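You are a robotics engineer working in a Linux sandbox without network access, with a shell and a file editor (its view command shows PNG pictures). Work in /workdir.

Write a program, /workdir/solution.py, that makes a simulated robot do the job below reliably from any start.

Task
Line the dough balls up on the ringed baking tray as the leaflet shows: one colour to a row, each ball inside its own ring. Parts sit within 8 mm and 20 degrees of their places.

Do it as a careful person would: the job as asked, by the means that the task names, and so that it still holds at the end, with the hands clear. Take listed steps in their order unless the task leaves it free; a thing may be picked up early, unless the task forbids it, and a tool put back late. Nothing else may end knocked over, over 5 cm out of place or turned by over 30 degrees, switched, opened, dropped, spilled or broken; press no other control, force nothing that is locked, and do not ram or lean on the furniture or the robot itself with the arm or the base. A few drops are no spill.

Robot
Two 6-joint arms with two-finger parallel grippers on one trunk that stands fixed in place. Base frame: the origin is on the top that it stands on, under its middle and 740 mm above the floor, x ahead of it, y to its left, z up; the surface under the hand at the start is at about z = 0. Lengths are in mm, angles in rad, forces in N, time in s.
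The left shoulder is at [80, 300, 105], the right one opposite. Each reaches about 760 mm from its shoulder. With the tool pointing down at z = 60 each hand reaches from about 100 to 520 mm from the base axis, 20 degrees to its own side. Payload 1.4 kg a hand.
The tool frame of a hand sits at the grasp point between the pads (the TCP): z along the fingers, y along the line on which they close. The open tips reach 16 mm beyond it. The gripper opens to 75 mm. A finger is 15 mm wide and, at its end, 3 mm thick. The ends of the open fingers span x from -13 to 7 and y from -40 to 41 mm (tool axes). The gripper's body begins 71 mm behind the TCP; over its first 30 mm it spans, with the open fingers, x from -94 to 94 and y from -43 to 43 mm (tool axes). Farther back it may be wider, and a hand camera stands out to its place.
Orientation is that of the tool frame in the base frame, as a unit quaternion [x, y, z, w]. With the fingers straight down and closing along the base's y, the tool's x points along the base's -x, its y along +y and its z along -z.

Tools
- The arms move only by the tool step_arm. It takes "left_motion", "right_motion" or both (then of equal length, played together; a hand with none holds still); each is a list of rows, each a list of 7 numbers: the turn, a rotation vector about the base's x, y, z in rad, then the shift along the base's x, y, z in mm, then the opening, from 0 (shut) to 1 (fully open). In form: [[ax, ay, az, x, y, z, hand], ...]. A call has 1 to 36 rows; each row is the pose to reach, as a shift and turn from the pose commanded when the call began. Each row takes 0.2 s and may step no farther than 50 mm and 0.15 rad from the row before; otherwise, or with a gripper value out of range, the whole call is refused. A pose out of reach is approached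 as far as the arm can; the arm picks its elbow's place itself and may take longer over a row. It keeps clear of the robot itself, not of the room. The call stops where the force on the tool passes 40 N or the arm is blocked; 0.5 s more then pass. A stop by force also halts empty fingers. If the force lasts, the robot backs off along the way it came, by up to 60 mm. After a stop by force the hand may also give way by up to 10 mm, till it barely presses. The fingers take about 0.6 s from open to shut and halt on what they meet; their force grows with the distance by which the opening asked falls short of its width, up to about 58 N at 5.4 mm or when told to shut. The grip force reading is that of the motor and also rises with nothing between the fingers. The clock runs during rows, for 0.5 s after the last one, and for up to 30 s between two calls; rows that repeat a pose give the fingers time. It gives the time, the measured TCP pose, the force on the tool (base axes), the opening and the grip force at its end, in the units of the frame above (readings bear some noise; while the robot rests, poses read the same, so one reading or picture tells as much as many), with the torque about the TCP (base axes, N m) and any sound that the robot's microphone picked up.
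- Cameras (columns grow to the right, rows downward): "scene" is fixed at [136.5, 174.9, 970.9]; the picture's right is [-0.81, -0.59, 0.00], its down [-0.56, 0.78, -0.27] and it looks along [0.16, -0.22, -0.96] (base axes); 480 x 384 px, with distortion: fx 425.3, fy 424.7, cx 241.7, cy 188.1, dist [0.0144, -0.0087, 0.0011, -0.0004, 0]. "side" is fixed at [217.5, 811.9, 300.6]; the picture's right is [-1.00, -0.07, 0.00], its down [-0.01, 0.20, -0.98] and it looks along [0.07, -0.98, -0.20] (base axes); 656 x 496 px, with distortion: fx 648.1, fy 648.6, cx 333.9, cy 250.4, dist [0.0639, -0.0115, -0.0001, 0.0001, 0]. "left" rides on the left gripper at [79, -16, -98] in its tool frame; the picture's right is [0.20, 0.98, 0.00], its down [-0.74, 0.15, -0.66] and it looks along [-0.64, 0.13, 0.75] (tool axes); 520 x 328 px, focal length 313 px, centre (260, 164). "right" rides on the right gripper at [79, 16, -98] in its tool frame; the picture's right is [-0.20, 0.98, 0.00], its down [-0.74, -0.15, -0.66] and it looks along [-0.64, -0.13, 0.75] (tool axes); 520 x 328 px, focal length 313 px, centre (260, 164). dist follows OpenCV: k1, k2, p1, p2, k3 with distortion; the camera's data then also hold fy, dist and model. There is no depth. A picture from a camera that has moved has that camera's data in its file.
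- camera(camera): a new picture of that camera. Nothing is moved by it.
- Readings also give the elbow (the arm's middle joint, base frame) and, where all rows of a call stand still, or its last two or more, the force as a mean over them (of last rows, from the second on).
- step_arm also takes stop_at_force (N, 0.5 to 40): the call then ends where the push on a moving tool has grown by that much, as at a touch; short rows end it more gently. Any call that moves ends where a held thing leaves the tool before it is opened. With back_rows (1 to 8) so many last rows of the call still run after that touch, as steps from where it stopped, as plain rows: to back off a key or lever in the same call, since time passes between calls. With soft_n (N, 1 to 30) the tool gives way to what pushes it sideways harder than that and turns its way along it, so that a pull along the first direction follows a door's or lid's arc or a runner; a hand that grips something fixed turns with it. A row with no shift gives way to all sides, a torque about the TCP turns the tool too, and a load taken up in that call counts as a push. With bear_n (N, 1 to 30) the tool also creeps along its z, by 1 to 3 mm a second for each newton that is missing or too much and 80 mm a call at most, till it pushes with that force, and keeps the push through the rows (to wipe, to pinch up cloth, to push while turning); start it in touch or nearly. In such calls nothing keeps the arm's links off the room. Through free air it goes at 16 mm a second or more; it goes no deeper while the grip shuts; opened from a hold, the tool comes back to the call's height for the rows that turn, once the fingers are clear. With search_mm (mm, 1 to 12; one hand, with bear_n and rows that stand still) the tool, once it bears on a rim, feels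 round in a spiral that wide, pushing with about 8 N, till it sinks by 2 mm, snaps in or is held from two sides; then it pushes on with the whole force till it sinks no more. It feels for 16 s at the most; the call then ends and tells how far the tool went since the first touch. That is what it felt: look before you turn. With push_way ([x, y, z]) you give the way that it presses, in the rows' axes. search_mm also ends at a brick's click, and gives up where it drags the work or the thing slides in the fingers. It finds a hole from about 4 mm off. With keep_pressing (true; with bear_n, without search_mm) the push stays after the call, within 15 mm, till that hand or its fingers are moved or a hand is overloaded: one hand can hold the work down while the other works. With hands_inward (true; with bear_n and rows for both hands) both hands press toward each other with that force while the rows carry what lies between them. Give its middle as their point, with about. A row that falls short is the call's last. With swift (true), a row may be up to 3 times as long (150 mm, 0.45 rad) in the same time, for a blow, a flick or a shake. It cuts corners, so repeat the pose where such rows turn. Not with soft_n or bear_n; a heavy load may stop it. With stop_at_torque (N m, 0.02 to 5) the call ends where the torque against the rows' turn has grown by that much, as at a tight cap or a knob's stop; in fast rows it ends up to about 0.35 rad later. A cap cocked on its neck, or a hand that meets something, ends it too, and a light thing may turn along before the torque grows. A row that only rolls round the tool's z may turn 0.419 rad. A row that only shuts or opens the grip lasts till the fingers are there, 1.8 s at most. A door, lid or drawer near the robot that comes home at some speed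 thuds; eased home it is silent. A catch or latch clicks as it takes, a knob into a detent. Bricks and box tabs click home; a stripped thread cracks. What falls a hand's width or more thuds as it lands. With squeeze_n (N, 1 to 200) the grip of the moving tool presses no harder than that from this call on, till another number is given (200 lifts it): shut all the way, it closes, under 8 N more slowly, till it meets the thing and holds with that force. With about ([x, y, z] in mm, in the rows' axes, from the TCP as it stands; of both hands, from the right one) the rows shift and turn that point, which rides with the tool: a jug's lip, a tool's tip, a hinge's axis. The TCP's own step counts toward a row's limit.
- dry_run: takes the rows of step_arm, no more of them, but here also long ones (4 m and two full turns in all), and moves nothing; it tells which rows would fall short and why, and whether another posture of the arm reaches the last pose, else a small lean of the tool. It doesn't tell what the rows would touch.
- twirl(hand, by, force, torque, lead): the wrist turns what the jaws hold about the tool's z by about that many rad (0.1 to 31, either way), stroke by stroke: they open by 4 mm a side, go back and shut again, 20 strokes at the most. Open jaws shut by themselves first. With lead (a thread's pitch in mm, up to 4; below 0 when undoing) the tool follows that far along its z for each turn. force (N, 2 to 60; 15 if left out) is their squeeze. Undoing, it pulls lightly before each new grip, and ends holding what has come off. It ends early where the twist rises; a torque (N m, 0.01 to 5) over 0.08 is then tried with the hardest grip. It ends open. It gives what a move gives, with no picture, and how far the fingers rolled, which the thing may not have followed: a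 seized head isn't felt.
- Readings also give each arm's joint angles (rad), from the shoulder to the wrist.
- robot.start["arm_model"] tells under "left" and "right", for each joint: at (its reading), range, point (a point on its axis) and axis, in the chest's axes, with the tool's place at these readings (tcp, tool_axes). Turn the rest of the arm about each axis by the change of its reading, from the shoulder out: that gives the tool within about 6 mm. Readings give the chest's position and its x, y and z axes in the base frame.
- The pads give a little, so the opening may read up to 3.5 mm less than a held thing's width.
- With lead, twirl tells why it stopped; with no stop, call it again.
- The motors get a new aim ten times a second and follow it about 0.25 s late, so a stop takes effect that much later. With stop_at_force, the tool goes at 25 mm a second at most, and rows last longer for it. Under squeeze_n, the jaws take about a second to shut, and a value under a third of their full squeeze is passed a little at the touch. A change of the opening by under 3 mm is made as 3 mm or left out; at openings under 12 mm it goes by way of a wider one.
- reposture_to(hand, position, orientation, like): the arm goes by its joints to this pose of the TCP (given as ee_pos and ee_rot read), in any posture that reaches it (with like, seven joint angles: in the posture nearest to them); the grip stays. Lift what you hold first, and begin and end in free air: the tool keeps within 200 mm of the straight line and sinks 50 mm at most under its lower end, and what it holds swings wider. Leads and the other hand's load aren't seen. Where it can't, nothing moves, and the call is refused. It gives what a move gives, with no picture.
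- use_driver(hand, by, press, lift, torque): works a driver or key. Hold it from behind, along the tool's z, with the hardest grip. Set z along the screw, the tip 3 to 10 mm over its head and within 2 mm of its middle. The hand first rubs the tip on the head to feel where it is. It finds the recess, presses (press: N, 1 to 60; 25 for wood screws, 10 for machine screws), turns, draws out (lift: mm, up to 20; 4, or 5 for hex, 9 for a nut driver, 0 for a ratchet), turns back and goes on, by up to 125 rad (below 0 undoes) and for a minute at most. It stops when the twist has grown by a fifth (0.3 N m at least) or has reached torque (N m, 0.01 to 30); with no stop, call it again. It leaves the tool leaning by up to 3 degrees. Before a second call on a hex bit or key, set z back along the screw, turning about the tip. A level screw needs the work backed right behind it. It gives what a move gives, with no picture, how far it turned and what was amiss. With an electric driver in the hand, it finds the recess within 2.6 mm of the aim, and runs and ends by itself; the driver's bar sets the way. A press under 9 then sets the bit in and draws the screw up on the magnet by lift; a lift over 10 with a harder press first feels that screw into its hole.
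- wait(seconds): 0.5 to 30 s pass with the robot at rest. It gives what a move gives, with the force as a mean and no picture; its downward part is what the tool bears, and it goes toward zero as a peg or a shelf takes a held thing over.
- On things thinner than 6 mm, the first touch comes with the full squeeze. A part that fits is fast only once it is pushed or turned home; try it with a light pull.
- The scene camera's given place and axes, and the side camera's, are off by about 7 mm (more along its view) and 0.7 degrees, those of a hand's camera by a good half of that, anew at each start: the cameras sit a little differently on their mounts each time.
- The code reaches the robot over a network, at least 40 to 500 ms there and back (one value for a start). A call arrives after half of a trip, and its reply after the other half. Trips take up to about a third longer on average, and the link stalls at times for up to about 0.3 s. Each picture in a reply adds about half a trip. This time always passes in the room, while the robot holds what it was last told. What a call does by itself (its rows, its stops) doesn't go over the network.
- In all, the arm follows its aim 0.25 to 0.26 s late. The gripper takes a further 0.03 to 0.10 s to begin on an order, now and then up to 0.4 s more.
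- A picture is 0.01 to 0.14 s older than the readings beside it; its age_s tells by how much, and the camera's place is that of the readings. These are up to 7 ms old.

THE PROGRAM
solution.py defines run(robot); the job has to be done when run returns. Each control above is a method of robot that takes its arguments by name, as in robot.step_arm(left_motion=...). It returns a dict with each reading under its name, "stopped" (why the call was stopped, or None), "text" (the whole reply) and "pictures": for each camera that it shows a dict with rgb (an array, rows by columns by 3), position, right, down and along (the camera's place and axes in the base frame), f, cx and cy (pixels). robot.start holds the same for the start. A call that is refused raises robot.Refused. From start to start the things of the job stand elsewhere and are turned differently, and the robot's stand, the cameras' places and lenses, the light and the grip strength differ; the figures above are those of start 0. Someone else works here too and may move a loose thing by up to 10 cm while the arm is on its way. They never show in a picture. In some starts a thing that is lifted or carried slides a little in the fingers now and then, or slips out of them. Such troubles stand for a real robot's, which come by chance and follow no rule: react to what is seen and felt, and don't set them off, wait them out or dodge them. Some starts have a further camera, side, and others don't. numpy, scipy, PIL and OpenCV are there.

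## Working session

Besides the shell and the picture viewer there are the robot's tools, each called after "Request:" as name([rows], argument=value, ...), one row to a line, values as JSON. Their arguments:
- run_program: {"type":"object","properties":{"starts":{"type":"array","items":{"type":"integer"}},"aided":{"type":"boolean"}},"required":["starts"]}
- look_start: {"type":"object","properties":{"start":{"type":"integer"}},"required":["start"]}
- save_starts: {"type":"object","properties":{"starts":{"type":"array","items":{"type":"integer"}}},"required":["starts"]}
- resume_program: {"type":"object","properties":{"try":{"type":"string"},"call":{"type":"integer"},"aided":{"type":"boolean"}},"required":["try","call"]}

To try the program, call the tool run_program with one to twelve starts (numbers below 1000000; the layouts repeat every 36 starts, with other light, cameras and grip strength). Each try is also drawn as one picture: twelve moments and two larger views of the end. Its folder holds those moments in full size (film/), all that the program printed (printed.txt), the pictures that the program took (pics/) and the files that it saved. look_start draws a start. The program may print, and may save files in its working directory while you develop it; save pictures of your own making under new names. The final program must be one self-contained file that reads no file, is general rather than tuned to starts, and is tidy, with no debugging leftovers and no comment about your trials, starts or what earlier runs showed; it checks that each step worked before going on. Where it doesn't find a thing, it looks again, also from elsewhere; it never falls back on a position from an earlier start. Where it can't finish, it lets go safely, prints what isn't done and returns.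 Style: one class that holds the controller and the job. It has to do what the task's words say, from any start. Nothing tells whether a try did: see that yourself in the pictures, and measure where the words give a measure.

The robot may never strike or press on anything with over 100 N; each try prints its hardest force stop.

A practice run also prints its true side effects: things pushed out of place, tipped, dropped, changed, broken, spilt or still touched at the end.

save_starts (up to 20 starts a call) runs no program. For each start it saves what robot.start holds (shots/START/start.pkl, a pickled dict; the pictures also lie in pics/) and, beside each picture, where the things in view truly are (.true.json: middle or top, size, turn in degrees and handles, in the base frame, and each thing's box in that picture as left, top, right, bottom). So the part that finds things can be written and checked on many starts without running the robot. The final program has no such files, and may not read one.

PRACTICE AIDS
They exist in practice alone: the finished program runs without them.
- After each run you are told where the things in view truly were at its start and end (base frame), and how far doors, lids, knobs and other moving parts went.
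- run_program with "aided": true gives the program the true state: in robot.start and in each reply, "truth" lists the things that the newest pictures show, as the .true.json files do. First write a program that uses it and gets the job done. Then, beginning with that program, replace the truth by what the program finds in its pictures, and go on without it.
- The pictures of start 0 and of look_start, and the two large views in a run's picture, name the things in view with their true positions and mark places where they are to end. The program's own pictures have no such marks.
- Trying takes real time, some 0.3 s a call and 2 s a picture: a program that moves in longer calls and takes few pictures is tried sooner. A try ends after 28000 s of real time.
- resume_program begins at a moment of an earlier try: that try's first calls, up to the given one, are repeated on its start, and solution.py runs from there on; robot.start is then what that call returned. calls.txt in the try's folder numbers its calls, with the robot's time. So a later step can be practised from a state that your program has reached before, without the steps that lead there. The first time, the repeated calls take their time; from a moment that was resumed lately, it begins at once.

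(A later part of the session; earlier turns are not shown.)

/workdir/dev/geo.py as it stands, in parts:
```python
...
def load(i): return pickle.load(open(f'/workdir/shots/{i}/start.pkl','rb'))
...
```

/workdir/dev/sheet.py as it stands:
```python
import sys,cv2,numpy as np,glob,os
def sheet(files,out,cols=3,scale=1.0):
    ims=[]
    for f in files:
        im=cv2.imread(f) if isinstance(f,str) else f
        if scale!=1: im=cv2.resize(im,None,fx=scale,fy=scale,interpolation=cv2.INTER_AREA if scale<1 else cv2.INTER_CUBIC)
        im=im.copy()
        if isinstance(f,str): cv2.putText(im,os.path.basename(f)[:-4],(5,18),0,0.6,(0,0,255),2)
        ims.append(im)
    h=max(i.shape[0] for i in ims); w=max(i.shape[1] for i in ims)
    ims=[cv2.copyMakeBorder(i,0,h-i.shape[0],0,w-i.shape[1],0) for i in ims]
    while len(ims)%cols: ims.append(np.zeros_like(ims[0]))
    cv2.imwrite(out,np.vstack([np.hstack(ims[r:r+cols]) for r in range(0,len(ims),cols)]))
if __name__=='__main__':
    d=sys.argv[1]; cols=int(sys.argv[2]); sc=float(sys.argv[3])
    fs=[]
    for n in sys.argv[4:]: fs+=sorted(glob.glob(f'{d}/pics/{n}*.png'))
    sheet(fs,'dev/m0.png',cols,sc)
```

```bash
cd /workdir; sed -n 420,970p dev/job.py
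```

```text
        return [ring for ring in range(len(RING_GRID)) if ring not in filled]

    # ------------------------------------------------------------------ planning

    def next_move(self):
        """The next move for the first row that can be taken further, checked by dry runs."""
        for colour in HUES if self.rings is not None else ():
            for _ in range(40):
                move = self.plan_row(colour)
                if move is None:
                    break
                if self.reaches(move.hand, move.ball.xy, move.pick) and self.reaches(move.hand, move.goal, move.place):
                    return move
        return None

    def plan_row(self, colour):
        """Each loose ball's cheapest way into the row; of these the cheapest, with the active hand first."""
        goals = [Record(xy=self.rings[ring], ring=ring) for ring in self.empty_rings() if RING_COLOURS[ring] == colour]
        loose = [ball for ball in self.balls if ball.colour == colour and self.home_of(ball) is None]
        if not goals or not loose:
            return None
        cache, stages, moves = {}, None, []
        for ball in loose:
            move = self.cheapest_move(ball, goals, cache)
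            if move.cost > EXTRA_MOVE_COST + 2:
                stages = stages or self.stages(colour, goals, cache)
                move = min(move, self.cheapest_relay(ball, stages, cache), key=lambda move: move.cost)
            moves.append(move)
        moves = [move for move in moves if np.isfinite(move.cost)]
        if not moves:
            return self.clear_the_way(goals, loose, cache)
        return min(moves, key=lambda move: move.cost + 10 * (move.hand != self.active))

    def cheapest_move(self, ball, goals, cache, hands=SIDES):
        """The best hand, goal and pair of attitudes; the ball must end as upright as it lay."""
        tilt = ATTITUDES[:, :1] * np.c_[np.cos(ATTITUDES[:, 1]), np.sin(ATTITUDES[:, 1])]
        tipping = np.degrees(norm(tilt[:, None] - tilt, axis=2))
        change = np.where(tipping < 10.5, (tipping / 6) ** 2, np.inf) + 0.15 * abs(ATTITUDES[:, 1:] - ATTITUDES[:, 1])
        best = Record(cost=np.inf)
        for hand in hands:
            pick = self.grip_costs(hand, ball.xy, [ball], cache)
            arrive = pick[:, None] + change
            for goal in goals if np.isfinite(pick).any() else ():
                place = self.grip_costs(hand, goal.xy, [ball, getattr(goal, "occupant", None)], cache)
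                total = arrive + place + getattr(goal, "onward", 0.0)
                first, second = np.unravel_index(total.argmin(), total.shape)
                if total[first, second] < best.cost:
                    best = Record(cost=total[first, second], hand=hand, ball=ball, pick=first, place=second,
                                  goal=goal.xy, ring=goal.ring, stage=goal)
        return best

    def free_spots(self, colour):
        """Places on either tray where a ball of this colour can wait."""
        cos, sin = np.cos(self.supply.yaw), np.sin(self.supply.yaw)
        grid = np.array(list(product(np.linspace(-104, 104, 14), repeat=2))) @ [[cos, sin], [-sin, cos]]
        spots = [Record(xy=xy, ring=None) for xy in self.supply.centre + grid]
        spots += [Record(xy=xy, ring=ring) for ring, xy in enumerate(self.rings) if RING_COLOURS[ring] != colour]
        return [spot for spot in spots if all(norm(spot.xy - ball.xy) > 44 for ball in self.balls)]

    def stages(self, colour, goals, cache):
        """Places from which a ball gets into the row in one move, with what that and clearing them costs."""
        spots = self.free_spots(colour)
        for spot in spots:
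            spot.onward = EXTRA_MOVE_COST + self.cheapest_move(spot, goals, cache).cost
        for ball in self.balls:
            if ball.colour == colour and self.home_of(ball) is not None:
                first = self.cheapest_move(ball, goals, cache)
                spots.append(Record(xy=ball.xy, ring=None, occupant=ball, first=first, onward=EXTRA_MOVE_COST + first.cost))
            elif ball.colour != colour and self.home_of(ball) is None:
                onward = self.cheapest_move(ball, goals, cache).cost
                if np.isfinite(onward):
                    first = self.move_aside(ball, goals, cache)
                    spots.append(Record(xy=ball.xy, ring=None, occupant=ball, first=first,
                                        onward=2 * EXTRA_MOVE_COST + first.cost + onward))
        return [spot for spot in spots if np.isfinite(spot.onward)]

    def cheapest_relay(self, ball, stages, cache):
        """The first move of the ball's best way by a stage: its own, or that of the ball lying there."""
        move = self.cheapest_move(ball, stages, cache)
        if np.isfinite(move.cost) and hasattr(move.stage, "first"):
            return Record(**{**vars(move.stage.first), "cost": move.cost})
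        return move

    def move_aside(self, ball, goals, cache):
        spots = [spot for spot in self.free_spots(ball.colour) if all(norm(spot.xy - goal.xy) > 45 for goal in goals)]
        return self.cheapest_move(ball, spots, cache)

    def clear_the_way(self, goals, loose, cache):
        """Moves aside a ball that lies too near an empty ring or a ball that is wanted."""
        moves = [self.move_aside(ball, goals, cache) for ball in self.balls
                 if any(ball is not other and norm(ball.xy - other.xy) < 42 for other in goals + loose)]
        return min((move for move in moves if np.isfinite(move.cost)), key=lambda move: move.cost, default=None)

    def grip_costs(self, hand, xy, ignored, cache):
        """How awkward each attitude is for holding a ball at xy; infinite where it cannot be done."""
        near = [ball for ball in self.balls if norm(ball.xy - xy) < 75 and all(ball is not other for other in ignored)]
        key = (hand, *xy, *map(id, near))
        if key not in cache:
            cache[key] = self.reach_costs(hand, xy)
            if np.isfinite(cache[key]).any():
                cache[key] += self.clearance_costs(hand, xy, near)
        return cache[key]

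    @staticmethod
    def tightness(room, least, enough, scale):
        return np.where(room < least, np.inf, (np.maximum(enough - room, 0) / scale) ** 2)

    def reach_costs(self, hand, xy):
        lean, roll = ATTITUDES.T
        radius, _ = self.polar(hand, xy + self.offset(hand, xy)[:2])
        nearest = np.interp(np.degrees(SIDES[hand] * roll), *NEAR_LIMIT) + lean * (50 + 70 * np.cos(roll) ** 4)
        return (self.tightness(self.farthest(HOVER_Z, lean, roll) - radius, 5, 55, 25)
                + self.tightness(radius - nearest, -4, 45, 22)
                + (max(radius - 430, 0) / 60) ** 2
                + (lean / 0.25) ** 2 + (lean * np.sin(roll) / 0.07) ** 2 + (roll / 2) ** 2
                + sum(item.cost for item in self.penalties if item.hand == hand and norm(item.xy - xy) < 15))

    def clearance_costs(self, hand, xy, near):
        """Keeps the open fingers off other balls and the rims, and the hand off the pole and the other base."""
        stances = np.c_[np.tile(np.r_[xy, LOW_Z], (len(ATTITUDES), 1)), ATTITUDES]
        turns = self.orientation(hand, stances).as_matrix().transpose(0, 2, 1)
        edge = [(x, side * (OPEN_WIDTH / 2 + out * (3 + 0.27 * (16 - z))), z)
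                for (x, z), side, out in product(FINGER_EDGE, (-1, 1), (0, 1))]
        fingers = np.r_[xy, BALL_Z] + (edge - GRIP_POINT) @ turns
        room = [norm(fingers - np.r_[ball.xy, BALL_Z], axis=2) - BALL_AXES[0] for ball in near]
        room += [np.hypot(self.outside(tray, fingers[..., :2]), np.maximum(fingers[..., 2] - RIM_Z, 0)) - 2
                 for tray in self.trays()]
        for tray in self.trays():
            across = self.outside(tray, fingers[..., :2]) * self.outside(tray, xy) < 0
            room.append(np.where(across & (fingers[..., 2] < RIM_Z), -1.0, np.inf))
        if any(norm(ball.xy - xy) < 24 for ball in near):
            return np.full(len(ATTITUDES), np.inf)
        body = (xy + self.offset(hand, xy)[:2]) + (np.array(HAND_OUTLINE, float) @ turns)[..., :2]
        posts = np.minimum(norm(body, axis=2), norm(body - self.base[hand] * (1, -1), axis=2) - 30)
        return self.tightness(np.min(room, (0, 2)), 0.5, 10, 3.5) + self.tightness(posts.min(1), 25, 70, 25)

    def reaches(self, hand, xy, attitude):
        """Asks the robot whether the hand gets there; if not, that attitude is ruled out there."""
        over = self.stance_over(hand, xy, attitude)
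        way = self.route(hand, over)
        low = over - np.r_[0, 0, HOVER_Z - LOW_Z + 2, 0, 0]
        inward = np.r_[self.base[hand] - over[:2], 0, 0, 0] / self.polar(hand, over)[0]
        stances = np.vstack([way[np.linspace(0, len(way) - 1, 24).astype(int)], low, low + 2 * inward])
        if "short" not in self.robot.dry_run(**{f"{hand}_motion": self.rows(hand, stances)})["text"]:
            return True
        self.penalties.append(Record(hand=hand, xy=xy, cost=np.where(np.arange(len(ATTITUDES)) == attitude, np.inf, 0)))
        return False

    # ------------------------------------------------------------------ moving

    def polar(self, hand, points):
        x, y = np.moveaxis(points[..., :2] - self.base[hand], -1, 0)
        return np.hypot(x, y), np.arctan2(y, x)

    def stance_at(self, hand, radius, azimuth, z, lean):
        xy = self.base[hand] + radius * np.array([np.cos(azimuth), SIDES[hand] * np.sin(azimuth)])
        return np.r_[xy, z, lean, 0.0]

    def stance_over(self, hand, xy, attitude):
        return np.r_[xy + self.offset(hand, xy)[:2], HOVER_Z, ATTITUDES[attitude]]

    def orientation(self, hand, stances):
        """The tool's turn at these stances, with the wrist in the plane of the arm."""
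        radius, azimuth = self.polar(hand, stances)
        lean, roll = stances[:, 3], stances[:, 4]
        heading = azimuth - np.arcsin(np.clip(TCP_OFFSET * np.sin(roll) / radius, -1, 1))
        return (Rotation.from_euler("ZY", np.c_[heading, -lean]) * FINGERS_DOWN
                * Rotation.from_rotvec(roll[:, None] * UP))

    @staticmethod
    def farthest(z, lean, roll):
        """The greatest distance of the TCP from the arm's base."""
        ahead, aside = TCP_OFFSET * np.cos(roll), TCP_OFFSET * np.sin(roll)
        height = z + ahead * np.sin(lean) + HAND_LENGTH * np.cos(lean) - SHOULDER_Z
        slope = np.minimum(np.arcsin(height / (UPPER_ARM + FOREARM)) - 0.15, WRIST_BEND + lean)
        upper = np.sqrt(np.maximum(UPPER_ARM ** 2 - (height - FOREARM * np.sin(slope)) ** 2, 0))
        wrist = SHOULDER_OUT + upper + FOREARM * np.cos(slope)
        return np.hypot(wrist - ahead * np.cos(lean) + HAND_LENGTH * np.sin(lean), aside)

    def leg(self, hand, start, goal):
        """Stances from start to goal: straight as seen from above, but bent to stay within reach."""
        share = np.linspace(0, 1, 100)
        stances = start + share[:, None] * (goal - start)
        (first, heading), (last, final) = self.polar(hand, start), self.polar(hand, goal)
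        sweep = min(abs(final - heading), 2.6) / np.pi
        radius = np.sinc(sweep) / ((1 - share) * np.sinc(sweep * (1 - share)) / first + share * np.sinc(sweep * share) / last)
        leeway = 2 * norm((goal - start) * (1, 1, 0, 100, 100)) * np.c_[share, 1 - share]
        inner = np.minimum(200 + 0.4 * np.maximum(stances[:, 2] - HOVER_Z, 0), ((first, last) + leeway).min(1))
        outer = np.maximum(self.farthest(*stances[:, 2:].T) - 15, ((first, last) - leeway).max(1))
        radius, azimuth = np.minimum(np.maximum(radius, inner), outer), heading + share * (final - heading)
        stances[:, :2] = self.base[hand] + radius[:, None] * np.c_[np.cos(azimuth), np.sin(azimuth)]
        return stances

    def route(self, hand, goal):
        """Low over the trays; to and from anywhere else by a swing high above the table."""
        start = self.stance[hand]
        points = [start, goal]
        if max(start[2], goal[2]) > 150:
            points[1:1] = [self.stance_at(hand, 280.0, SIDES[hand] * self.polar(hand, end)[1], HIGH_Z, 0.3)
                           for end in (start, goal) if end[2] <= 150]
        return np.vstack([self.leg(hand, *ends) for ends in zip(points, points[1:])])

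    def paced(self, hand, way, stride):
        """Picks one stance per row along the way, easing in and out."""
        turns = self.orientation(hand, way)
        effort = np.maximum(norm(np.diff(way[:, :3], axis=0), axis=1) / stride,
                            (turns[1:] * turns[:-1].inv()).magnitude() / 0.135)
        done = np.r_[0, np.cumsum(effort + 1e-6)]
        for count in range(1, 200):
            steps = np.minimum(1, np.minimum(0.45 * np.arange(1, count + 1), 0.3 * np.arange(count, 0, -1)))
            if steps.sum() >= done[-1]:
                break
        marks = np.cumsum(steps) / steps.sum() * done[-1]
        return np.array([np.interp(marks, done, column) for column in way.T]).T

    def travel(self, goals):
        self.play({hand: self.paced(hand, self.route(hand, goal), 44.0) for hand, goal in goals.items()}, 2)

    def shift(self, hand, step):
        way = self.stance[hand] + np.linspace(0, 1, 10)[:, None] * np.r_[step, 0, 0]
        self.play({hand: self.paced(hand, way, 14.0)}, 2)

    def park(self, pose):
        goals = {hand: self.stance_at(hand, *pose) for hand in SIDES}
        for hand in SIDES:
            if norm(goals[hand] - self.stance[hand]) < 10:
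                del goals[hand]
        if goals:
            self.travel(goals)

    def take_over(self, hand):
        """Gives the table to this hand; the other one steps aside."""
        for other in SIDES:
            if other != hand and self.stance[other][2] < 150:
                self.travel({other: self.stance_at(other, *ASIDE)})
        self.active, self.width[hand] = hand, OPEN_WIDTH

    def set_width(self, hand, width):
        """Opens or shuts the fingers where they stand. They shut in short steps, as long ones overshoot."""
        self.width[hand] = width
        for tries_left in range(4, -1, -1):
            excess = self.reading[f"{hand}_grip_width"] - width
            if abs(excess) < 2.0:
                return
            if not tries_left:
                raise RuntimeError("the fingers are held up")
            steps = np.arange(0, excess - 1.5, 3.5)[::-1] if excess > 0 else np.array([0.45 * excess, 0])
            rows = [[0.0] * 6 + [float(width + step) / FULL_WIDTH] for step in np.repeat(steps, 1 + (abs(steps) < 8))]
            self.reading = self.robot.step_arm(**{f"{hand}_motion": rows})
            if self.reading["stopped"]:
                self.adopt_measured_pose(hand)

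    def rows(self, hand, stances):
        """Rows from the present aim; their rotation vectors run on smoothly past half a turn."""
        position, rotation = self.aim[hand]
        turns = (self.orientation(hand, stances) * rotation.inv()).as_rotvec()
        for before, turn in zip(turns, turns[1:]):
< truncated lines 258-283 >
...from_quat(self.reading[f"{hand}_ee_rot"])
        self.stance[hand] = np.r_[position, np.pi - joints[1] - joints[3] - joints[4], -SIDES[hand] * joints[6]]

    # ------------------------------------------------------------------ pictures

    def nominal_mount(self, hand):
        """Where the hand's camera is said to sit, in the tool frame."""
        picture = self.robot.start["pictures"][hand]
        position, rotation = self.aim[hand]
        axes = np.array([picture["right"], picture["down"], picture["along"]])
        return Record(position=rotation.inv().apply(picture["position"] - position),
                      axes=rotation.inv().apply(axes), error=np.zeros(3))

    def look(self, camera):
        return self.make_view(camera, self.robot.camera(camera=camera)["pictures"][camera])

    def make_view(self, camera, picture):
        """A white-balanced picture with its camera's data and, on a hand, the tool's pose."""
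        rgb = np.asarray(picture["rgb"], np.float32)
        sample = rgb[::3, ::3].reshape(-1, 3)
        sample = sample[(sample.mean(1) > 0.8 * np.median(sample)) & (sample.max(1) < 250)] + 1
        if len(sample):
            rgb = rgb / np.median(sample / sample.mean(1, keepdims=True), 0)
        distortion = picture.get("dist")
        view = Record(
            camera=camera, rgb=rgb, smooth=cv2.GaussianBlur(rgb, (0, 0), 0.7),
            position=np.array(picture["position"], float),
            axes=np.array([picture["right"], picture["down"], picture["along"]], float),
            focal=np.array([picture["f"], picture.get("fy") or picture["f"]], float),
            middle=np.array([picture["cx"], picture["cy"]], float),
            distortion=np.zeros(5) if distortion is None else np.array(distortion, float))
        if camera in SIDES:
            mount = self.mount[camera]
            view.turn = Rotation.from_matrix(view.axes.T @ mount.axes)
            view.tcp = view.position - view.turn.apply(mount.position)
            view.position += view.turn.apply(mount.error)
        return view

    @staticmethod
    def project(view, points):
        local = (points - view.position) @ view.axes.T
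        depth = np.maximum(local[..., 2], 1.0)
        x, y = local[..., 0] / depth, local[..., 1] / depth
        k1, k2, p1, p2, k3 = view.distortion
        r2 = np.minimum(x * x + y * y, 2.0)
        gain = 1 + r2 * (k1 + r2 * (k2 + r2 * k3))
        bent = np.stack([x * gain + 2 * p1 * x * y + p2 * (r2 + 2 * x * x),
                         y * gain + 2 * p2 * x * y + p1 * (r2 + 2 * y * y)], -1)
        return bent * view.focal + view.middle

    @staticmethod
    def rays(view, pixels):
        plain = (np.reshape(pixels, (-1, 1, 2)) - view.middle) / view.focal
        plain = cv2.undistortPoints(plain, np.eye(3), view.distortion)[:, 0]
        rays = np.c_[plain, np.ones(len(plain))] @ view.axes
        return rays / norm(rays, axis=1, keepdims=True)

    @staticmethod
    def at_height(view, points, z):
        """Slides points along their lines of sight to the height z."""
        sight = points - view.position
        return view.position + sight * (z - view.position[2]) / np.minimum(sight[..., 2:], -1e-3)

    @staticmethod
    def sample(image, pixels):
        return map_coordinates(image, [pixels[..., 1], pixels[..., 0]], order=1, cval=np.nan)

    def sample_colours(self, view, pixels):
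        return np.stack([self.sample(view.smooth[..., channel], pixels) for channel in range(3)], -1)

    def top_view(self, view, image, centre, half, step, turn):
        """The image as it lies on a plane through centre; NaN where the picture ends."""
        ticks = np.arange(-half, half + step / 2, step)
        plane = np.stack([*np.meshgrid(ticks, ticks), np.zeros((len(ticks),) * 2)], -1)
        points = centre + plane @ turn.as_matrix().T
        return self.sample(image, self.project(view, points)), points

    def calibrate_mount(self, hand):
        """Finds how the camera really sits from where it sees the open fingertips."""
        mount = self.mount[hand]
        view = self.look(hand)
        grey = np.maximum(view.rgb.mean(2), np.mean(self.robot.start["pictures"][hand]["rgb"], 2))
        tips = view.tcp + view.turn.apply([[6.3, side * (FULL_WIDTH / 2 + 1.6), 16.0] for side in (-1, 1)])
        seen = np.array([self.find_fingertip(grey, pixel) for pixel in self.project(view, tips)])
        fit = least_squares(lambda shift: (self.project(view, tips - shift) - seen).ravel(), np.zeros(3))
        if norm(fit.x) < 14 and norm(fit.fun) < 5:
            mount.error = view.turn.inv().apply(fit.x)

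    @staticmethod
    def find_fingertip(grey, guess):
        """The topmost point of the dark finger near guess."""
        zoom = 4
        left, top = (guess - 36).astype(int)
        patch = cv2.resize(grey[top:top + 90, left:left + 72], None, fx=zoom, fy=zoom,
                           interpolation=cv2.INTER_CUBIC)
        dark = patch < (np.percentile(patch, 5) + np.median(patch[:30 * zoom])) / 2
        dark = cv2.morphologyEx(dark.astype(np.uint8), cv2.MORPH_OPEN,
                                cv2.getStructuringElement(cv2.MORPH_ELLIPSE, (13, 13)))
        count, labels, stats, _ = cv2.connectedComponentsWithStats(dark)
        if count < 2:
            return guess
        rows, columns = np.nonzero(labels == 1 + stats[1:, cv2.CC_STAT_AREA].argmax())
        apex = np.array([columns[rows < rows.min() + 10].mean(), rows.min()])
        return [left, top] + (apex + 0.5) / zoom - 0.5

    # ------------------------------------------------------------------ finding balls

    @staticmethod
    def hue_and_saturation(rgb):
        red, green, blue = np.moveaxis(np.log(rgb + 12), -1, 0)
        redness, yellowness = red - green, (red + green) / 2 - blue
        return np.degrees(np.arctan2(redness, yellowness)), np.hypot(redness, yellowness)

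    def find_balls(self, view):
        """Round patches of dough colour that have a ball's size for their distance."""
        zoom = 1 if view.camera in SIDES else 3
        hue, saturation = self.hue_and_saturation(cv2.resize(view.smooth, None, fx=zoom, fy=zoom))
        coloured = ((saturation > 0.27) & (hue > -55) & (hue < 55)).astype(np.uint8)
        coloured = cv2.morphologyEx(coloured, cv2.MORPH_OPEN, np.ones((3, 3), np.uint8))
        depth = cv2.distanceTransform(binary_fill_holes(coloured).astype(np.uint8), cv2.DIST_L2, 5)
        peaks = np.argwhere((depth == maximum_filter(depth, 9)) & (depth > 6))
        balls, taken = [], []
        for peak in peaks[np.argsort(-depth[tuple(peaks.T)])]:
            pixel, radius = (peak[::-1] + 0.5) / zoom - 0.5, depth[tuple(peak)] / zoom
            if any(norm(pixel - other) < 1.2 * size for other, size in taken):
                continue
            taken.append((pixel, radius))
            ground = self.at_height(view, view.position + self.rays(view, pixel)[0], BALL_Z)
            distance = norm(ground - view.position)
            if not 0.55 < radius * distance / (view.focal[0] * BALL_AXES[0]) < 1.7:
                continue
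            ball = self.fit_ball(view, pixel, radius, np.diag(BALL_AXES))
            if ball is not None and 0.75 < norm(ball.centre - view.position) / distance < 1.3:
                balls.append(ball)
        return balls

    def refit_ball(self, view, centre, shape):
        """Fits the outline of a ball that is thought to be near centre."""
        ball = None
        for _ in range(2):
            radius = view.focal[0] * 0.95 * BALL_AXES[0] / norm(centre - view.position)
            ball = self.fit_ball(view, self.project(view, centre), radius, shape)
            if ball is None:
                return None
            centre = ball.centre
        return ball if ball.roundness > 0.4 else None

    def fit_ball(self, view, pixel, radius, shape):
        """Fits an ellipsoid, the unit sphere mapped by shape, to the outline round pixel."""
        angles = np.linspace(0, 2 * np.pi, 64, endpoint=False)
        spokes = np.c_[np.cos(angles), np.sin(angles)]
        inner = pixel + radius * np.concatenate([0.3 * spokes, 0.55 * spokes])
        tint = np.median(np.nan_to_num(self.sample_colours(view, inner)), 0)
        hue, saturation = self.hue_and_saturation(tint)
        colour = min(HUES, key=lambda name: abs(HUES[name] - hue))
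        if not saturation > 0.2 or abs(HUES[colour] - hue) > 20:
            return None
        # The outline is where the picture changes fastest while the ball's tint fades.
        steps = np.linspace(0.6 * radius, 1.55 * radius + 2, 80)
        profiles = self.sample_colours(view, pixel + steps[:, None] * spokes[:, None])
        purity = np.log(profiles + 12) @ (np.log(tint + 12) - np.log(tint + 12).mean())
        fading = gaussian_filter1d(np.nan_to_num(-np.gradient(purity, axis=1)), 1.5 / (steps[1] - steps[0]), axis=1)
        fall = np.maximum(fading, 0) * np.nan_to_num(norm(np.gradient(profiles, axis=1), axis=2))
        steepest = fall.max(1, keepdims=True)
        weight = np.clip(fall - steepest / 2, 0, None) * (abs(steps - steps[fall.argmax(1), None]) < 3)
        edge = (weight * steps).sum(1) / (weight.sum(1) + 1e-9)
        sharp = steepest[:, 0] > 0.15 * np.median(steepest)
        if sharp.sum() < 24:
            return None
        rays = self.rays(view, (pixel + edge[:, None] * spokes)[sharp]) @ np.linalg.inv(shape).T
        rays /= norm(rays, axis=1, keepdims=True)
        slack = (0.5 + 0.025 * radius) / view.focal[0]

        def on_outline(cone):
            size = norm(cone)
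            return abs(np.arccos(np.clip(rays @ cone / size, -1, 1)) - np.arccos(min(1, 1 / size))) < slack

        def cone_through(chosen):
            return np.linalg.lstsq(rays[chosen], np.ones(len(rays[chosen])), rcond=None)[0]

        thirds = np.arange(3) * (len(rays) // 4)
        cone = max((cone_through((first + thirds) % len(rays)) for first in range(len(rays))),
                   key=lambda cone: on_outline(cone).sum())
        for _ in range(3):
            cone = cone_through(on_outline(cone))
        if norm(cone) <= 1:
            return None
        centre = view.position + shape @ cone / np.sqrt(cone @ cone - 1)
        return Record(colour=colour, centre=centre, roundness=on_outline(cone).sum() / len(angles))

    # ------------------------------------------------------------------ finding trays

    @staticmethod
    def dark_lines(view):
        """How much each pixel lies on a thin dark line; NaN where the tray's floor is hidden."""
        size = 11 if view.camera in SIDES else 5
        grey = cv2.GaussianBlur(view.rgb.mean(2), (0, 0), 0.6)
        around = cv2.morphologyEx(grey, cv2.MORPH_CLOSE,
                                  cv2.getStructuringElement(cv2.MORPH_ELLIPSE, (size, size)))
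        lines = (around - grey) / (around + 15) / (0.3 if view.camera in SIDES else 0.1)
        if view.camera in SIDES:
            lines[around < 0.45 * np.percentile(around, 65)] = np.nan
        return lines

    def search_rings(self, view, lines, centre, half, grid, yaws, tilts, near=0):
        """Best place for the grid's origin: rings count for it, bare floor under a ring against.

        Part of a grid fits in several places, so those near the centre get a head start.
        """
        step = 1.5
        ticks = np.arange(-19, 20) * step
        distance = np.hypot(*np.meshgrid(ticks, ticks))
        on_ring = (abs(distance - RING_RADIUS) < 1.3).astype(np.float32)
        beside = (abs(distance - RING_RADIUS - 6) < 1.3).astype(np.float32)
        on_ring, beside = on_ring / on_ring.sum(), beside / beside.sum()
        widened = cv2.dilate(np.nan_to_num(lines), np.ones((3, 3))) if view.camera in SIDES else lines
        widened = np.where(np.isnan(lines), np.nan, np.minimum(widened, 1))
        best = Record(score=-np.inf)
        for tilt in tilts:
            turn = Rotation.from_rotvec([*tilt, 0])
            top, points = self.top_view(view, widened, centre, half, step, turn)
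            evidence = (cv2.filter2D(np.nan_to_num(top), -1, on_ring - beside)
                        - 0.2 * cv2.filter2D(np.isfinite(top).astype(np.float32), -1, on_ring))
            evidence = maximum_filter(evidence, 3)
            size, margin = len(top), int(norm(grid, axis=1).max() / step) + 2
            padded, head_start = np.pad(evidence, margin), 0.3 * (norm(points - centre, axis=2) < near)
            for yaw in yaws:
                spin = Rotation.from_euler("z", yaw)
                corners = margin + np.round(spin.apply(grid)[:, :2] / step).astype(int)
                total = head_start + sum(padded[y:y + size, x:x + size] for x, y in corners)
                peak = np.unravel_index(total.argmax(), total.shape)
                if total[peak] > best.score:
                    best = Record(score=total[peak], origin=points[peak], turn=turn * spin)
        return best

    def fit_rings(self, view, lines, grid, origin, turn):
        """Refines the grid's pose on the printed lines, and tells how much of each ring was seen."""
        angles = np.linspace(0, 2 * np.pi, 40, endpoint=False)
        outward = np.tile(np.c_[np.cos(angles), np.sin(angles), 0 * angles], (len(grid), 1))
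        model = np.repeat(grid, len(angles), 0) + RING_RADIUS * outward
        along = np.cross(UP, outward)
        for reach in (5.0, 4.0, 3.0, 2.0, 2.0):
            def pixels(points, change=np.zeros(6)):
                moved = (Rotation.from_rotvec(change[:3] / 100) * turn).as_matrix()
                return self.project(view, origin + change[3:] + points @ moved.T)

            steps = np.linspace(-reach, reach, 33)
            profiles = self.sample(lines, pixels(model[:, None] + steps[:, None] * outward[:, None]))
            visible = np.isfinite(profiles).all(1)
            profiles = np.nan_to_num(profiles)
            darkest, where = profiles.max(1), profiles.argmax(1)
            found = visible & (darkest > 0.5) & (where > 0) & (where < len(steps) - 1)
            if found.sum() < 12:
                break
            weight = np.clip(profiles - 0.6 * darkest[:, None], 0, None) * (abs(steps - steps[where, None]) < 1.6)
            shift = (weight * steps).sum(1) / (weight.sum(1) + 1e-9)
            seen = pixels(model + shift[:, None] * outward)[found]
            normal = (pixels(model + along) - pixels(model))[found][:, ::-1] * [1, -1]
            normal /= norm(normal, axis=1, keepdims=True)
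            change = least_squares(
                lambda change: np.r_[((pixels(model[found], change) - seen) * normal).sum(1), 0.15 * change],
                np.zeros(6), loss="cauchy", f_scale=reach / 3).x
            origin, turn = origin + change[3:], Rotation.from_rotvec(change[:3] / 100) * turn
        return Record(origin=origin, turn=turn, found=found.reshape(len(grid), -1).mean(1),
                      visible=visible.reshape(len(grid), -1).mean(1))


def run(robot):
    DoughBallJob(robot).run()
```

```bash
cd /workdir; ls runs; ls runs/016*; cat runs/016*/printed.txt; cat runs/016*/calls.txt | tail -50; cat dev/rv.py
```

```text
003_start4
004_start4
005_start4
006_start26
006_start4
007_start12
007_start17
007_start20
007_start30
007_start4
007_start6
007_start8
007_start9
008_start20
009_start15
010_start15
011_start0
011_start15
011_start24
011_start8
012_start15
012_start8
013_start15
013_start8
014_start15
015_start15
015_start8
016_start15
calls.txt
film
film.png
pics
printed.txt
solution.py
trace.txt
25 0 y k 3 [-1.9  1.  28.8] 24.9/0.1 > [-1.5  0.3  8.9] 25.2/0.8 Fz 3.5 up [-1.5  0.4  8.9] 25.2/1.3 after [-1.2 -0.1  0.3] 1.00
Traceback (most recent call last):
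  File "solution.py", line 1048, in run
    shift([0,0,-24.]); go([40,40]); shift([0,0,22.]); go([w,w]); v=J.look(h); c0=c; c=J.follow(v,ball.colour,c)
                                                                                      ~~~~~~~~^^^^^^^^^^^^^^^^^
  File "solution.py", line 1004, in follow
    c = super().follow(v, colour, centre); s.robot.say("   ball raw-prior", s.last.centre - centre, "%.2f" % s.last.roundness, "tool", v.turn.inv().apply(c - v.tcp)); return c
  File "solution.py", line 259, in follow
    raise RuntimeError(f"the {colour} ball is no longer under the hand")
RuntimeError: the yellow ball is no longer under the hand
1 3.4 s step_arm
2 7.0 s step_arm
3 7.4 s camera
4 8.1 s camera
5 8.8 s camera
6 14.0 s step_arm
7 18.0 s step_arm
8 18.4 s camera
9 21.3 s step_arm
10 22.8 s step_arm
11 23.2 s camera
12 25.6 s step_arm
13 26.1 s camera
14 27.9 s step_arm
15 28.3 s camera
16 30.1 s step_arm
17 30.5 s camera
18 33.5 s step_arm
19 33.9 s camera
20 36.3 s step_arm
21 36.8 s camera
22 39.2 s step_arm
23 40.7 s step_arm
24 43.0 s step_arm
25 44.5 s step_arm
26 45.0 s camera
27 46.8 s step_arm
28 47.2 s camera
29 49.0 s step_arm
30 49.5 s camera
31 52.5 s step_arm
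32 53.0 s camera
33 55.4 s step_arm
34 55.8 s camera
35 58.2 s step_arm
36 59.8 s step_arm
37 61.9 s step_arm
38 63.5 s step_arm
39 64.0 s camera
import sys,glob,pickle; sys.path.insert(0,'/workdir/dev')
from job import *
from sheet import sheet
np.set_printoptions(suppress=True,linewidth=200,precision=2)
class Run:
    def __init__(s,d):
        s.d=d=glob.glob(f'/workdir/runs/{d}*')[0]; s.start,s.log=pickle.load(open(d+'/log.pkl','rb'))
        files=sorted((f for f in glob.glob(d+'/pics/*.png') if '/000_' not in f),key=lambda f:int(f.split('/')[-1].split('_')[0]))
        s.cams=[l for l in s.log if l[1]=='camera']; s.file={l[0]:f for l,f in zip(s.cams,files)}; s.by={l[0]:l for l in s.log}
        s.J=DoughBallJob(Record(start=s.start))
        for l in open(d+'/trace.txt'):
            if 'MOUNT' in l: s.J.mount[l.split()[2]].error=np.array(eval(l[l.index('['):]))
    def view(s,n):
        cam=s.by[n][2]['camera']; p=dict(s.by[n][3]['pictures'][cam]); p['rgb']=cv2.imread(s.file[n])[...,::-1]
        return s.J.make_view(cam,p)
    def near(s,n): return min(s.file,key=lambda k:abs(k-n))
    def show(s,ns,cols=3,balls=True,scale=1.0):
        ims=[]
        for n in ns:
            n=s.near(n); im=cv2.imread(s.file[n]); v=s.view(n)
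            for b in s.J.find_balls(v) if balls else ():
                u=s.J.project(v,b.centre); r=v.focal[0]*13.2/norm(b.centre-v.position)
                cv2.circle(im,tuple((u*8).astype(int)),int(r*8),(0,0,255),1,cv2.LINE_AA,3); cv2.putText(im,'%s%.1f'%(b.colour[0],b.roundness),tuple((u+[-14,-r-2]).astype(int)),0,.4,(255,0,0),1)
            cv2.putText(im,str(n),(5,20),0,.7,(0,0,255),2); ims.append(im)
        sheet(ims,'/workdir/dev/m0.png',cols,scale)
if __name__=='__main__':
    Run(sys.argv[1]).show([int(x) for x in sys.argv[2:]])
```

```bash
cd /workdir; for d in runs/012_start15 runs/013_start15 runs/014_start15 runs/015_start15; do echo "== $d"; ls $d | tr '\n' ' '; echo; head -c 2200 $d/printed.txt; done; sed -n 675,705p dev/job.py
```

```text
== runs/012_start15
calls.txt film film.png pics printed.txt solution.py trace.txt 
one 25.6 y 3 0.64 23.8/1.6 25.8/0.8 26.6/0.0 25.2/0.1 25.2/0.1 25.2/0.1 25.2/0.0 25.2/0.1 25.2/0.0 25.2/0.1
two 25.6 g -0 0.98 25.5/0.6! 25.8/0.8! 25.8/1.0 23.8/1.9! 24.1/2.1 24.1/1.9 25.2/1.1 25.5/0.7! 25.5/0.6! 25.8/1.1
near 25.6 b 10 0.62 23.5/2.1 25.8/1.0 25.8/0.2 25.8/0.1 25.8/0.1 25.8/0.0 25.8/0.0 25.8/0.0 25.8/0.1 25.8/0.1
one 25.0 y 19 0.62 24.9/0.8 25.2/1.3 23.2/2.5 23.5/2.2! 24.6/1.4 24.9/0.9! 25.2/0.9 24.9/4.5! 25.2/0.1 25.2/0.0
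two 25.0 y 4 0.67 23.8/2.9! 24.9/1.2! 25.2/1.2 24.4/0.0 24.4/0.1 24.4/0.0 24.4/0.1 24.4/0.0 24.4/0.0 24.4/0.0
near 25.0 g -1 0.97 26.3/0.7 23.0/2.9 25.2/0.5 25.2/0.3 25.2/0.7 25.2/0.7 25.2/0.5 25.2/0.6 25.2/1.1 25.2/0.7
one 24.4 b -1 0.97 24.4/1.4! 24.4/1.0! 24.6/1.2 23.0/2.9! 24.4/1.7! 24.4/0.6 24.6/1.0 23.0/2.0! 24.4/1.2! 24.6/0.7
two 24.4 y 18 0.64 24.1/0.0! 24.1/0.0 24.1/0.0 24.1/0.1 24.1/0.1 24.1/0.0 24.1/0.1 24.1/0.1 24.1/0.0 24.1/0.1
near 24.4 g -1 0.98 24.1/1.4! 24.4/0.8! 24.6/1.1 22.7/2.6 23.0/2.6 24.4/0.6! 24.4/0.7 24.6/0.4 23.0/2.2! 24.4/1.6!
== runs/013_start15
calls.txt film film.png pics printed.txt solution.py trace.txt 
mv_ramp 2.2s 25.2/1.5 24.9/0.1 BROKE(2.7s) 25.2/1.4! 25.2/1.8 24.9/1.3! 25.2/1.4! 25.2/1.3 23.8/1.8! 24.9/1.2! 25.2/0.7 23.2/2.5! 23.8/2.5! 24.9/0.9! 25.2/1.0 25.2/1.0 23.8/2.6! 24.9/1.6! 25.2/1.1 23.5/3.3! 24.9/1.6! 25.2/1.8 25.2/1.1 23.8/2.5! 25.2/1.2! 21.6/4.4! BROKE(2.2s)
mv_step 2.4s 25.2/1.0 25.2/1.0 23.5/2.5 23.5/2.3 23.5/2.2 23.5/2.4 23.5/2.5 24.6/0.9! 24.9/1.1! 24.9/1.1 25.2/1.1 23.2/2.1 23.5/2.2 23.5/2.0 24.9/0.9 24.9/1.0! 25.2/0.8 25.2/1.1 23.5/2.3 23.5/2.1 23.5/1.9 23.5/2.0 24.6/0.9 24.9/0.7! 24.9/0.4! 25.2/0.7 23.5/2.2 23.5/2.5 23.5/2.0 23.5/2.2
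slow1 3.3s 23.5/2.4 24.6/1.0 26.6/0.0 26.6/0.0 24.9/0.5! 25.2/1.2 25.2/0.7 23.5/2.0 23.5/2.1 23.5/2.3 23.5/2.1 24.6/0.6! 24.9/0.4! 24.9/1.2 25.2/1.0 25.2/0.0 BROKE(4.1s) 23.5/2.4 24.9/1.3! 24.9/1.1! 24.4/1.3 23.5/2.0 23.8/1.9 24.9/1.4! 25.2/0.9 25.2/0.1 BROKE(3.6s)
mv_slow 5.1s 24.4/0.2 24.9/1.3! 25.2/0.9 19.0/4.6! BROKE(4.2s) 25.2/0.2 25.2/0.1 BROKE(5.3s)
shut1 2.0s 24.4/0.7 24.6/1.0 24.9/1.4 24.9/0.7 25.2/0.3 23.5/1.6 23.8/1.5 24.9/9.5 25.5/0.4 24.9/0.3 23.5/7.4 24.6/0.4 24.9/0.2 23.0/4.5 24.6/1.0 24.9/0.2 23.0/5.8 23.8/1.5 23.5/7.8 23.8/1.3 24.9/0.8 25.2/0.4 25.2/0.3 25.2/0.3 23.5/1.4 25.8/0.9 23.5/1.1 23.8/1.3 22.4/2.9 25.5/0.9
sq2_24 2.1s 17.4/16.6! BROKE(3.0s) 24.1/0.7 21.8/3.9! 24.9/0.7 24.9/1.0 24.9/0.5 24.9/0.8 24.6/0.8 23.2/1.9! 24.1/2.9! 24.1/3.5! 22.1/0.8 BROKE(1.9s)
== runs/014_start15
calls.txt film film.png pics printed.txt solution.py trace.txt 
.5 40.0>40.0/0.0(2.0) 39.5>40.0/0.1(1.2) 39.0>40.0/0.0(1.2) 38.5>40.0/0.1(1.1) 38.0>37.0/0.1(1.2) 37.5>37.0/0.0(1.1) 37.0>37.0/0.1(1.2) 36.5>37.0/0.1(1.1) 36.0>37.0/0.1(1.2) 35.5>37.0/0.0(1.1) 35.0>33.9/0.0(1.2) 34.5>33.9/0.1(1.2) 34.0>33.9/0.0(1.1) 33.5>33.9/0.1(1.2)
1.2 40.0>40.0/0.0(1.3) 38.8>40.0/0.1(1.2) 37.6>37.0/0.0(1.2) 36.4>37.0/0.0(1.2) 35.2>33.9/0.0(1.1) 34.0>33.9/0.1(1.2) 32.8>33.9/0.0(1.1) 31.6>31.1/0.0(1.7) 30.4>31.1/0.0(1.1) 29.2>28.0/0.1(1.2) 28.0>28.0/0.1(1.2) 26.8>28.0/0.1(1.1) 25.6>24.9/0.1(1.2) 24.4>24.9/0.1(1.2)
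2 40.0>40.0/0.1(1.3) 38.0>37.0/0.1(1.7) 36.0>37.0/0.0(1.1) 34.0>33.9/0.1(1.7) 32.0>31.1/0.1(1.7) 30.0>31.1/0.1(1.1) 28.0>28.0/0.1(1.2) 26.0>24.9/0.0(1.7) 24.0>24.9/0.0(1.1)
2.8 44.0>44.0/0.0(1.4) 41.2>40.9/0.1(1.6) 38.4>38.1/0.0(1.7) 35.6>35.0/0.0(1.2) 32.8>31.9/0.0(1.7) 30.0>29.1/0.1(1.1) 27.2>29.1/0.0(1.2) 24.4>24.1/0.0(1.3)
up1.2 24.0>24.1/0.0(1.2) 25.2>24.1/0.1(1.1) 26.4>26.9/0.0(1.7) 27.6>26.9/0.0(1.2) 28.8>30.0/0.1(1.7) 30.0>30.0/0.0(1.1) 31.2>30.0/0.0(1.2) 32.4>33.0/0.0(1.6) 33.6>33.0/0.2(1.2) 34.8>36.1/0.0(1.7) 36.0>36.1/0.0(1.1) 37.2>36.1/0.0(1.2)
t: 91.7
left_ee_pos: [246.7, 210.5, 110.9]
left_ee_rot: [0.224, 0.975, -0.001, -0.002]
left_contact_force: [-0.4, -0.2, 0.8]
left_mean force: [-0.38, -0.2, 0.63]
left_ft_torque: [-0.02, 0.03, 0.0]
left_grip_width: 36.1
left_grasp_force: 0.0
left_joint angles: [0.445, -0.075, 0.0, 1.955, 1.265, 1.567, -0.007]
left_elbow: [60.0, 299.8, 368.1]
right_ee_pos: [-207.7, -571.6, 200.1]
right_ee_rot: [0.908, 0.379, -0.164, 0.069]
right_contact_force: [0.6, -0.3, -0.6]
right_mean force: [0.2, 0.06, 0.01]
right_ft_torque: [0.01, 0.03, 0.01]
right_grip_width: 75.0
right_grasp_force: 0.1
right_joint angles
far 24.4/0.1(1.6) 24.4/0.0 | 25.2/0.1(1.3) 25.2/0.1 | 25.2/0.2(1.4) 25.2/0.1 | 25.2/0.0(1.5) 25.2/0.0 | 24.9/0.1(1.5) 24.9/0.0 | 24.6/0.0(1.4) 24.6/0.1 | 25.2/0.0(1.5) 25.2/0.1 | 25.2/0.0(1.3) 25.2/0.0 | 24.9/0.0(1.5) 24.9/0.1 | 24.9/0.0(1.6) 24.9/0.1 | 25.5/0.0(1.5) 25.5/0.1 | 25.2/0.0(1.5) 25.2/0.1
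free shut1 0.8/0.0(3.8) 0.8/0.0 | 0.0/0.1(3.8) 0.0/0.0 | 0.0/0.1(3.8) 0.0/0.1 | 0.0/41.3(3.8) 0.0/40.7 | 0.0/40.9(3.8) 0.0/40.6 | 1.1/0.1(3.8) 1.1/0.1 | 0.0/24.4(3.7) 0.0/24.7 | 0.0/41.0(3.8) 0.0== runs/015_start15
calls.txt cycles.txt film film.png pics printed.txt solution.py trace.txt 
a46 broke [] w [23.8 23.8 23.8 24.1 24.1 24.4 24.9 25.5 25.5] open 45.4 46.5
b38 broke [3, 10, 27] w [18.8 20.2 21.6 21.6 23.  24.9 25.5 25.8 25.8] open 37.5 38.6
c46 broke [30] w [19.9 20.4 20.4 21.  23.8 24.1 24.4 24.6 24.9] open 45.4 46.5
d33 broke [22] w [19.6 22.1 22.1 22.4 22.4 23.5 23.8 24.4 24.6] open 32.5 33.6
e46 broke [16, 23] w [18.2 20.4 21.3 23.8 24.1 24.4 24.6 25.5 25.5] open 45.4 46.5
        turns = (self.orientation(hand, stances) * rotation.inv()).as_rotvec()
        for before, turn in zip(turns, turns[1:]):
            if norm(turn - before) > np.pi:
                turn *= 1 - 2 * np.pi / norm(turn)
        return np.c_[turns, stances[:, :3] - position, np.full(len(stances), self.width[hand] / FULL_WIDTH)].tolist()

    def play(self, ways, rest_rows):
        """Sends the ways of one hand or both, and checks that they were followed to their ends."""
        length = max(map(len, ways.values())) + rest_rows
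        ways = {hand: way[np.minimum(np.arange(length), len(way) - 1)] for hand, way in ways.items()}
        for part in np.array_split(np.arange(length), -(-length // 22)):
            self.reading = self.robot.step_arm(**{f"{hand}_motion": self.rows(hand, way[part]) for hand, way in ways.items()})
            fault = self.reading["stopped"] or ("out of reach" in self.reading["text"] and "a pose is out of reach")
            for hand, way in ways.items():
                self.stance[hand] = way[part[-1]]
                self.aim[hand] = way[part[-1], :3], self.orientation(hand, way[part])[-1]
                if norm(self.aim[hand][0] - self.reading[f"{hand}_ee_pos"]) > 25:
                    fault = fault or "the hand lags far behind"
            if fault:
                for hand in ways:
                    self.adopt_measured_pose(hand)
                raise RuntimeError(f"the move was cut short ({fault})")

    def adopt_measured_pose(self, hand):
        """After a stop the robot aims at where it stands."""
        position = np.array(self.reading[f"{hand}_ee_pos"], float)
        joints = self.reading[f"{hand}_joint angles"]
        self.aim[hand] = position, Rotation.from_quat(self.reading[f"{hand}_ee_rot"])
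        self.stance[hand] = np.r_[position, np.pi - joints[1] - joints[3] - joints[4], -SIDES[hand] * joints[6]]

    # ------------------------------------------------------------------ pictures
```

```bash
cd /workdir; for d in runs/0*; do python3 - "$d" <<'E'
import sys,re,numpy as np
d=sys.argv[1]
try: L=[l.split() for l in open(d+'/calls.txt')]
except Exception as e: sys.exit()
t=[float(l[1]) for l in L]; k=[l[3] for l in L]
dt=np.diff([0]+t)
print(d,{n:round(float(np.median([x for x,m in zip(dt,k) if m==n])),2) for n in set(k)})
E
done; python3 - <<'E'
import pickle,glob
s,log=pickle.load(open('/workdir/runs/011_start15/log.pkl','rb'))
for l in log:
    if l[1]=='dry_run': print(l[3]); break
for l in log:
    if l[1]=='camera': print(list(l[3])); break
E
```

```text
runs/004_start4 {'camera': 0.2, 'dry_run': 0.3, 'step_arm': 1.4}
runs/005_start4 {'camera': 0.2, 'step_arm': 1.3}
runs/006_start26 {'wait': 1.9, 'step_arm': 1.1}
runs/006_start4 {'step_arm': 1.0, 'wait': 1.7}
runs/007_start12 {'camera': 0.1, 'step_arm': 3.0}
runs/007_start17 {'step_arm': 3.05, 'camera': 0.15}
runs/007_start20 {'camera': 0.35, 'step_arm': 3.3}
runs/007_start30 {'camera': 0.1, 'step_arm': 3.0}
runs/007_start4 {'dry_run': 0.2, 'step_arm': 3.15, 'camera': 0.35}
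runs/007_start6 {'step_arm': 3.05, 'camera': 0.25}
runs/007_start8 {'step_arm': 3.1, 'camera': 0.4}
runs/007_start9 {'step_arm': 3.05, 'camera': 0.15}
runs/008_start20 {'dry_run': 0.3, 'camera': 0.3, 'step_arm': 2.15}
runs/009_start15 {'step_arm': 2.6, 'camera': 0.5, 'dry_run': 0.5}
runs/010_start15 {'camera': 0.4, 'step_arm': 1.6}
runs/011_start0 {'camera': 0.2, 'dry_run': 0.4, 'step_arm': 2.4}
runs/011_start15 {'camera': 0.5, 'step_arm': 2.8, 'dry_run': 0.6}
runs/011_start24 {'dry_run': 0.4, 'camera': 0.2, 'step_arm': 3.1}
runs/011_start8 {'camera': 0.3, 'step_arm': 2.7, 'dry_run': 0.4}
runs/012_start15 {'camera': 0.5, 'step_arm': 1.4}
runs/012_start8 {'step_arm': 1.2, 'camera': 0.3}
runs/013_start15 {'camera': 0.5, 'step_arm': 2.0}
runs/013_start8 {'camera': 0.3, 'step_arm': 1.7}
runs/014_start15 {'camera': 0.5, 'wait': 1.5, 'step_arm': 1.4}
runs/015_start15 {'step_arm': 2.4, 'camera': 0.5}
runs/015_start8 {'camera': 0.3, 'step_arm': 2.1}
runs/016_start15 {'step_arm': 2.4, 'camera': 0.45}
{'stopped': None, 'every row is in reach': '', 'truth': [{'name': 'ringed baking tray', 'centre': [243.0, 524.0, 14.0], 'size': [289.0, 219.0, 28.0], 'yaw': 168.0, 'tilt': 0, 'foot_top_z': [0.0, 29.0]}, {'name': 'chilled dough ball', 'centre': [232.0, 224.0, 16.0], 'size': [27.0, 27.0, 25.0], 'yaw': -13.0, 'tilt': 0, 'foot_top_z': [3.0, 28.0]}, {'name': 'chilled dough ball', 'centre': [354.0, 276.0, 16.0], 'size': [27.0, 27.0, 25.0], 'yaw': 84.0, 'tilt': 0, 'foot_top_z': [3.0, 28.0]}, {'name': 'chilled dough ball', 'centre': [286.0, 157.0, 16.0], 'size': [27.0, 27.0, 25.0], 'yaw': 130.0, 'tilt': 0, 'foot_top_z': [3.0, 28.0]}, {'name': 'chilled dough ball', 'centre': [345.0, 155.0, 16.0], 'size': [27.0, 27.0, 25.0], 'yaw': -137.0, 'tilt': 0, 'foot_top_z': [3.0, 28.0]}, {'name': 'chilled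 dough ball', 'centre': [287.0, 220.0, 16.0], 'size': [27.0, 27.0, 25.0], 'yaw': -92.0, 'tilt': 0, 'foot_top_z': [3.0, 28.0]}, {'name': 'chilled dough ball', 'centre': [405.0, 90.0, 16.0], 'size': [27.0, 27.0, 25.0], 'yaw': -3.0, 'tilt': 0, 'foot_top_z': [3.0, 28.0]}, {'name': 'chilled dough ball', 'centre': [350.0, 216.0, 16.0], 'size': [27.0, 27.0, 25.0], 'yaw': -160.0, 'tilt': 0, 'foot_top_z': [3.0, 28.0]}, {'name': 'chilled dough ball', 'centre': [344.0, 94.0, 16.0], 'size': [27.0, 27.0, 25.0], 'yaw': -110.0, 'tilt': 0, 'foot_top_z': [3.0, 28.0]}, {'name': 'chilled dough ball', 'centre': [289.0, 282.0, 16.0], 'size': [27.0, 27.0, 25.0], 'yaw': -173.0, 'tilt': 0, 'foot_top_z': [3.0, 28.0]}, {'name': 'chilled dough ball', 'centre': [224.0, 99.0, 16.0], 'size': [27.0, 27.0, 25.0], 'yaw': -111.0, 'tilt': 0, 'foot_top_z': [3.0, 28.0]}, {'name': 'chilled dough ball', 'centre': [229.0, 158.0, 16.0], 'size': [27.0, 27.0, 25.0], 'yaw': -89.0, 'tilt': 0, 'foot_top_z': [3.0, 28.0]}, {'name': 'chilled dough ball', 'centre': [285.0, 94.0, 16.0], 'size': [27.0, 27.0, 25.0], 'yaw': -69.0, 'tilt': 0, 'foot_top_z': [3.0, 28.0]}, {'name': 'chilled dough ball', 'centre': [408.0, 214.0, 16.0], 'size': [27.0, 27.0, 25.0], 'yaw': -19.0, 'tilt': 0, 'foot_top_z': [3.0, 28.0]}, {'name': 'chilled dough ball', 'centre': [234.0, 285.0, 16.0], 'size': [27.0, 27.0, 25.0], 'yaw': 175.0, 'tilt': 0, 'foot_top_z': [3.0, 28.0]}, {'name': 'chilled dough ball', 'centre': [410.0, 277.0, 16.0], 'size': [27.0, 27.0, 25.0], 'yaw': -45.0, 'tilt': 0, 'foot_top_z': [3.0, 28.0]}], 'pictures': {}}
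['stopped', 'taken', 'truth', 'pictures']
```

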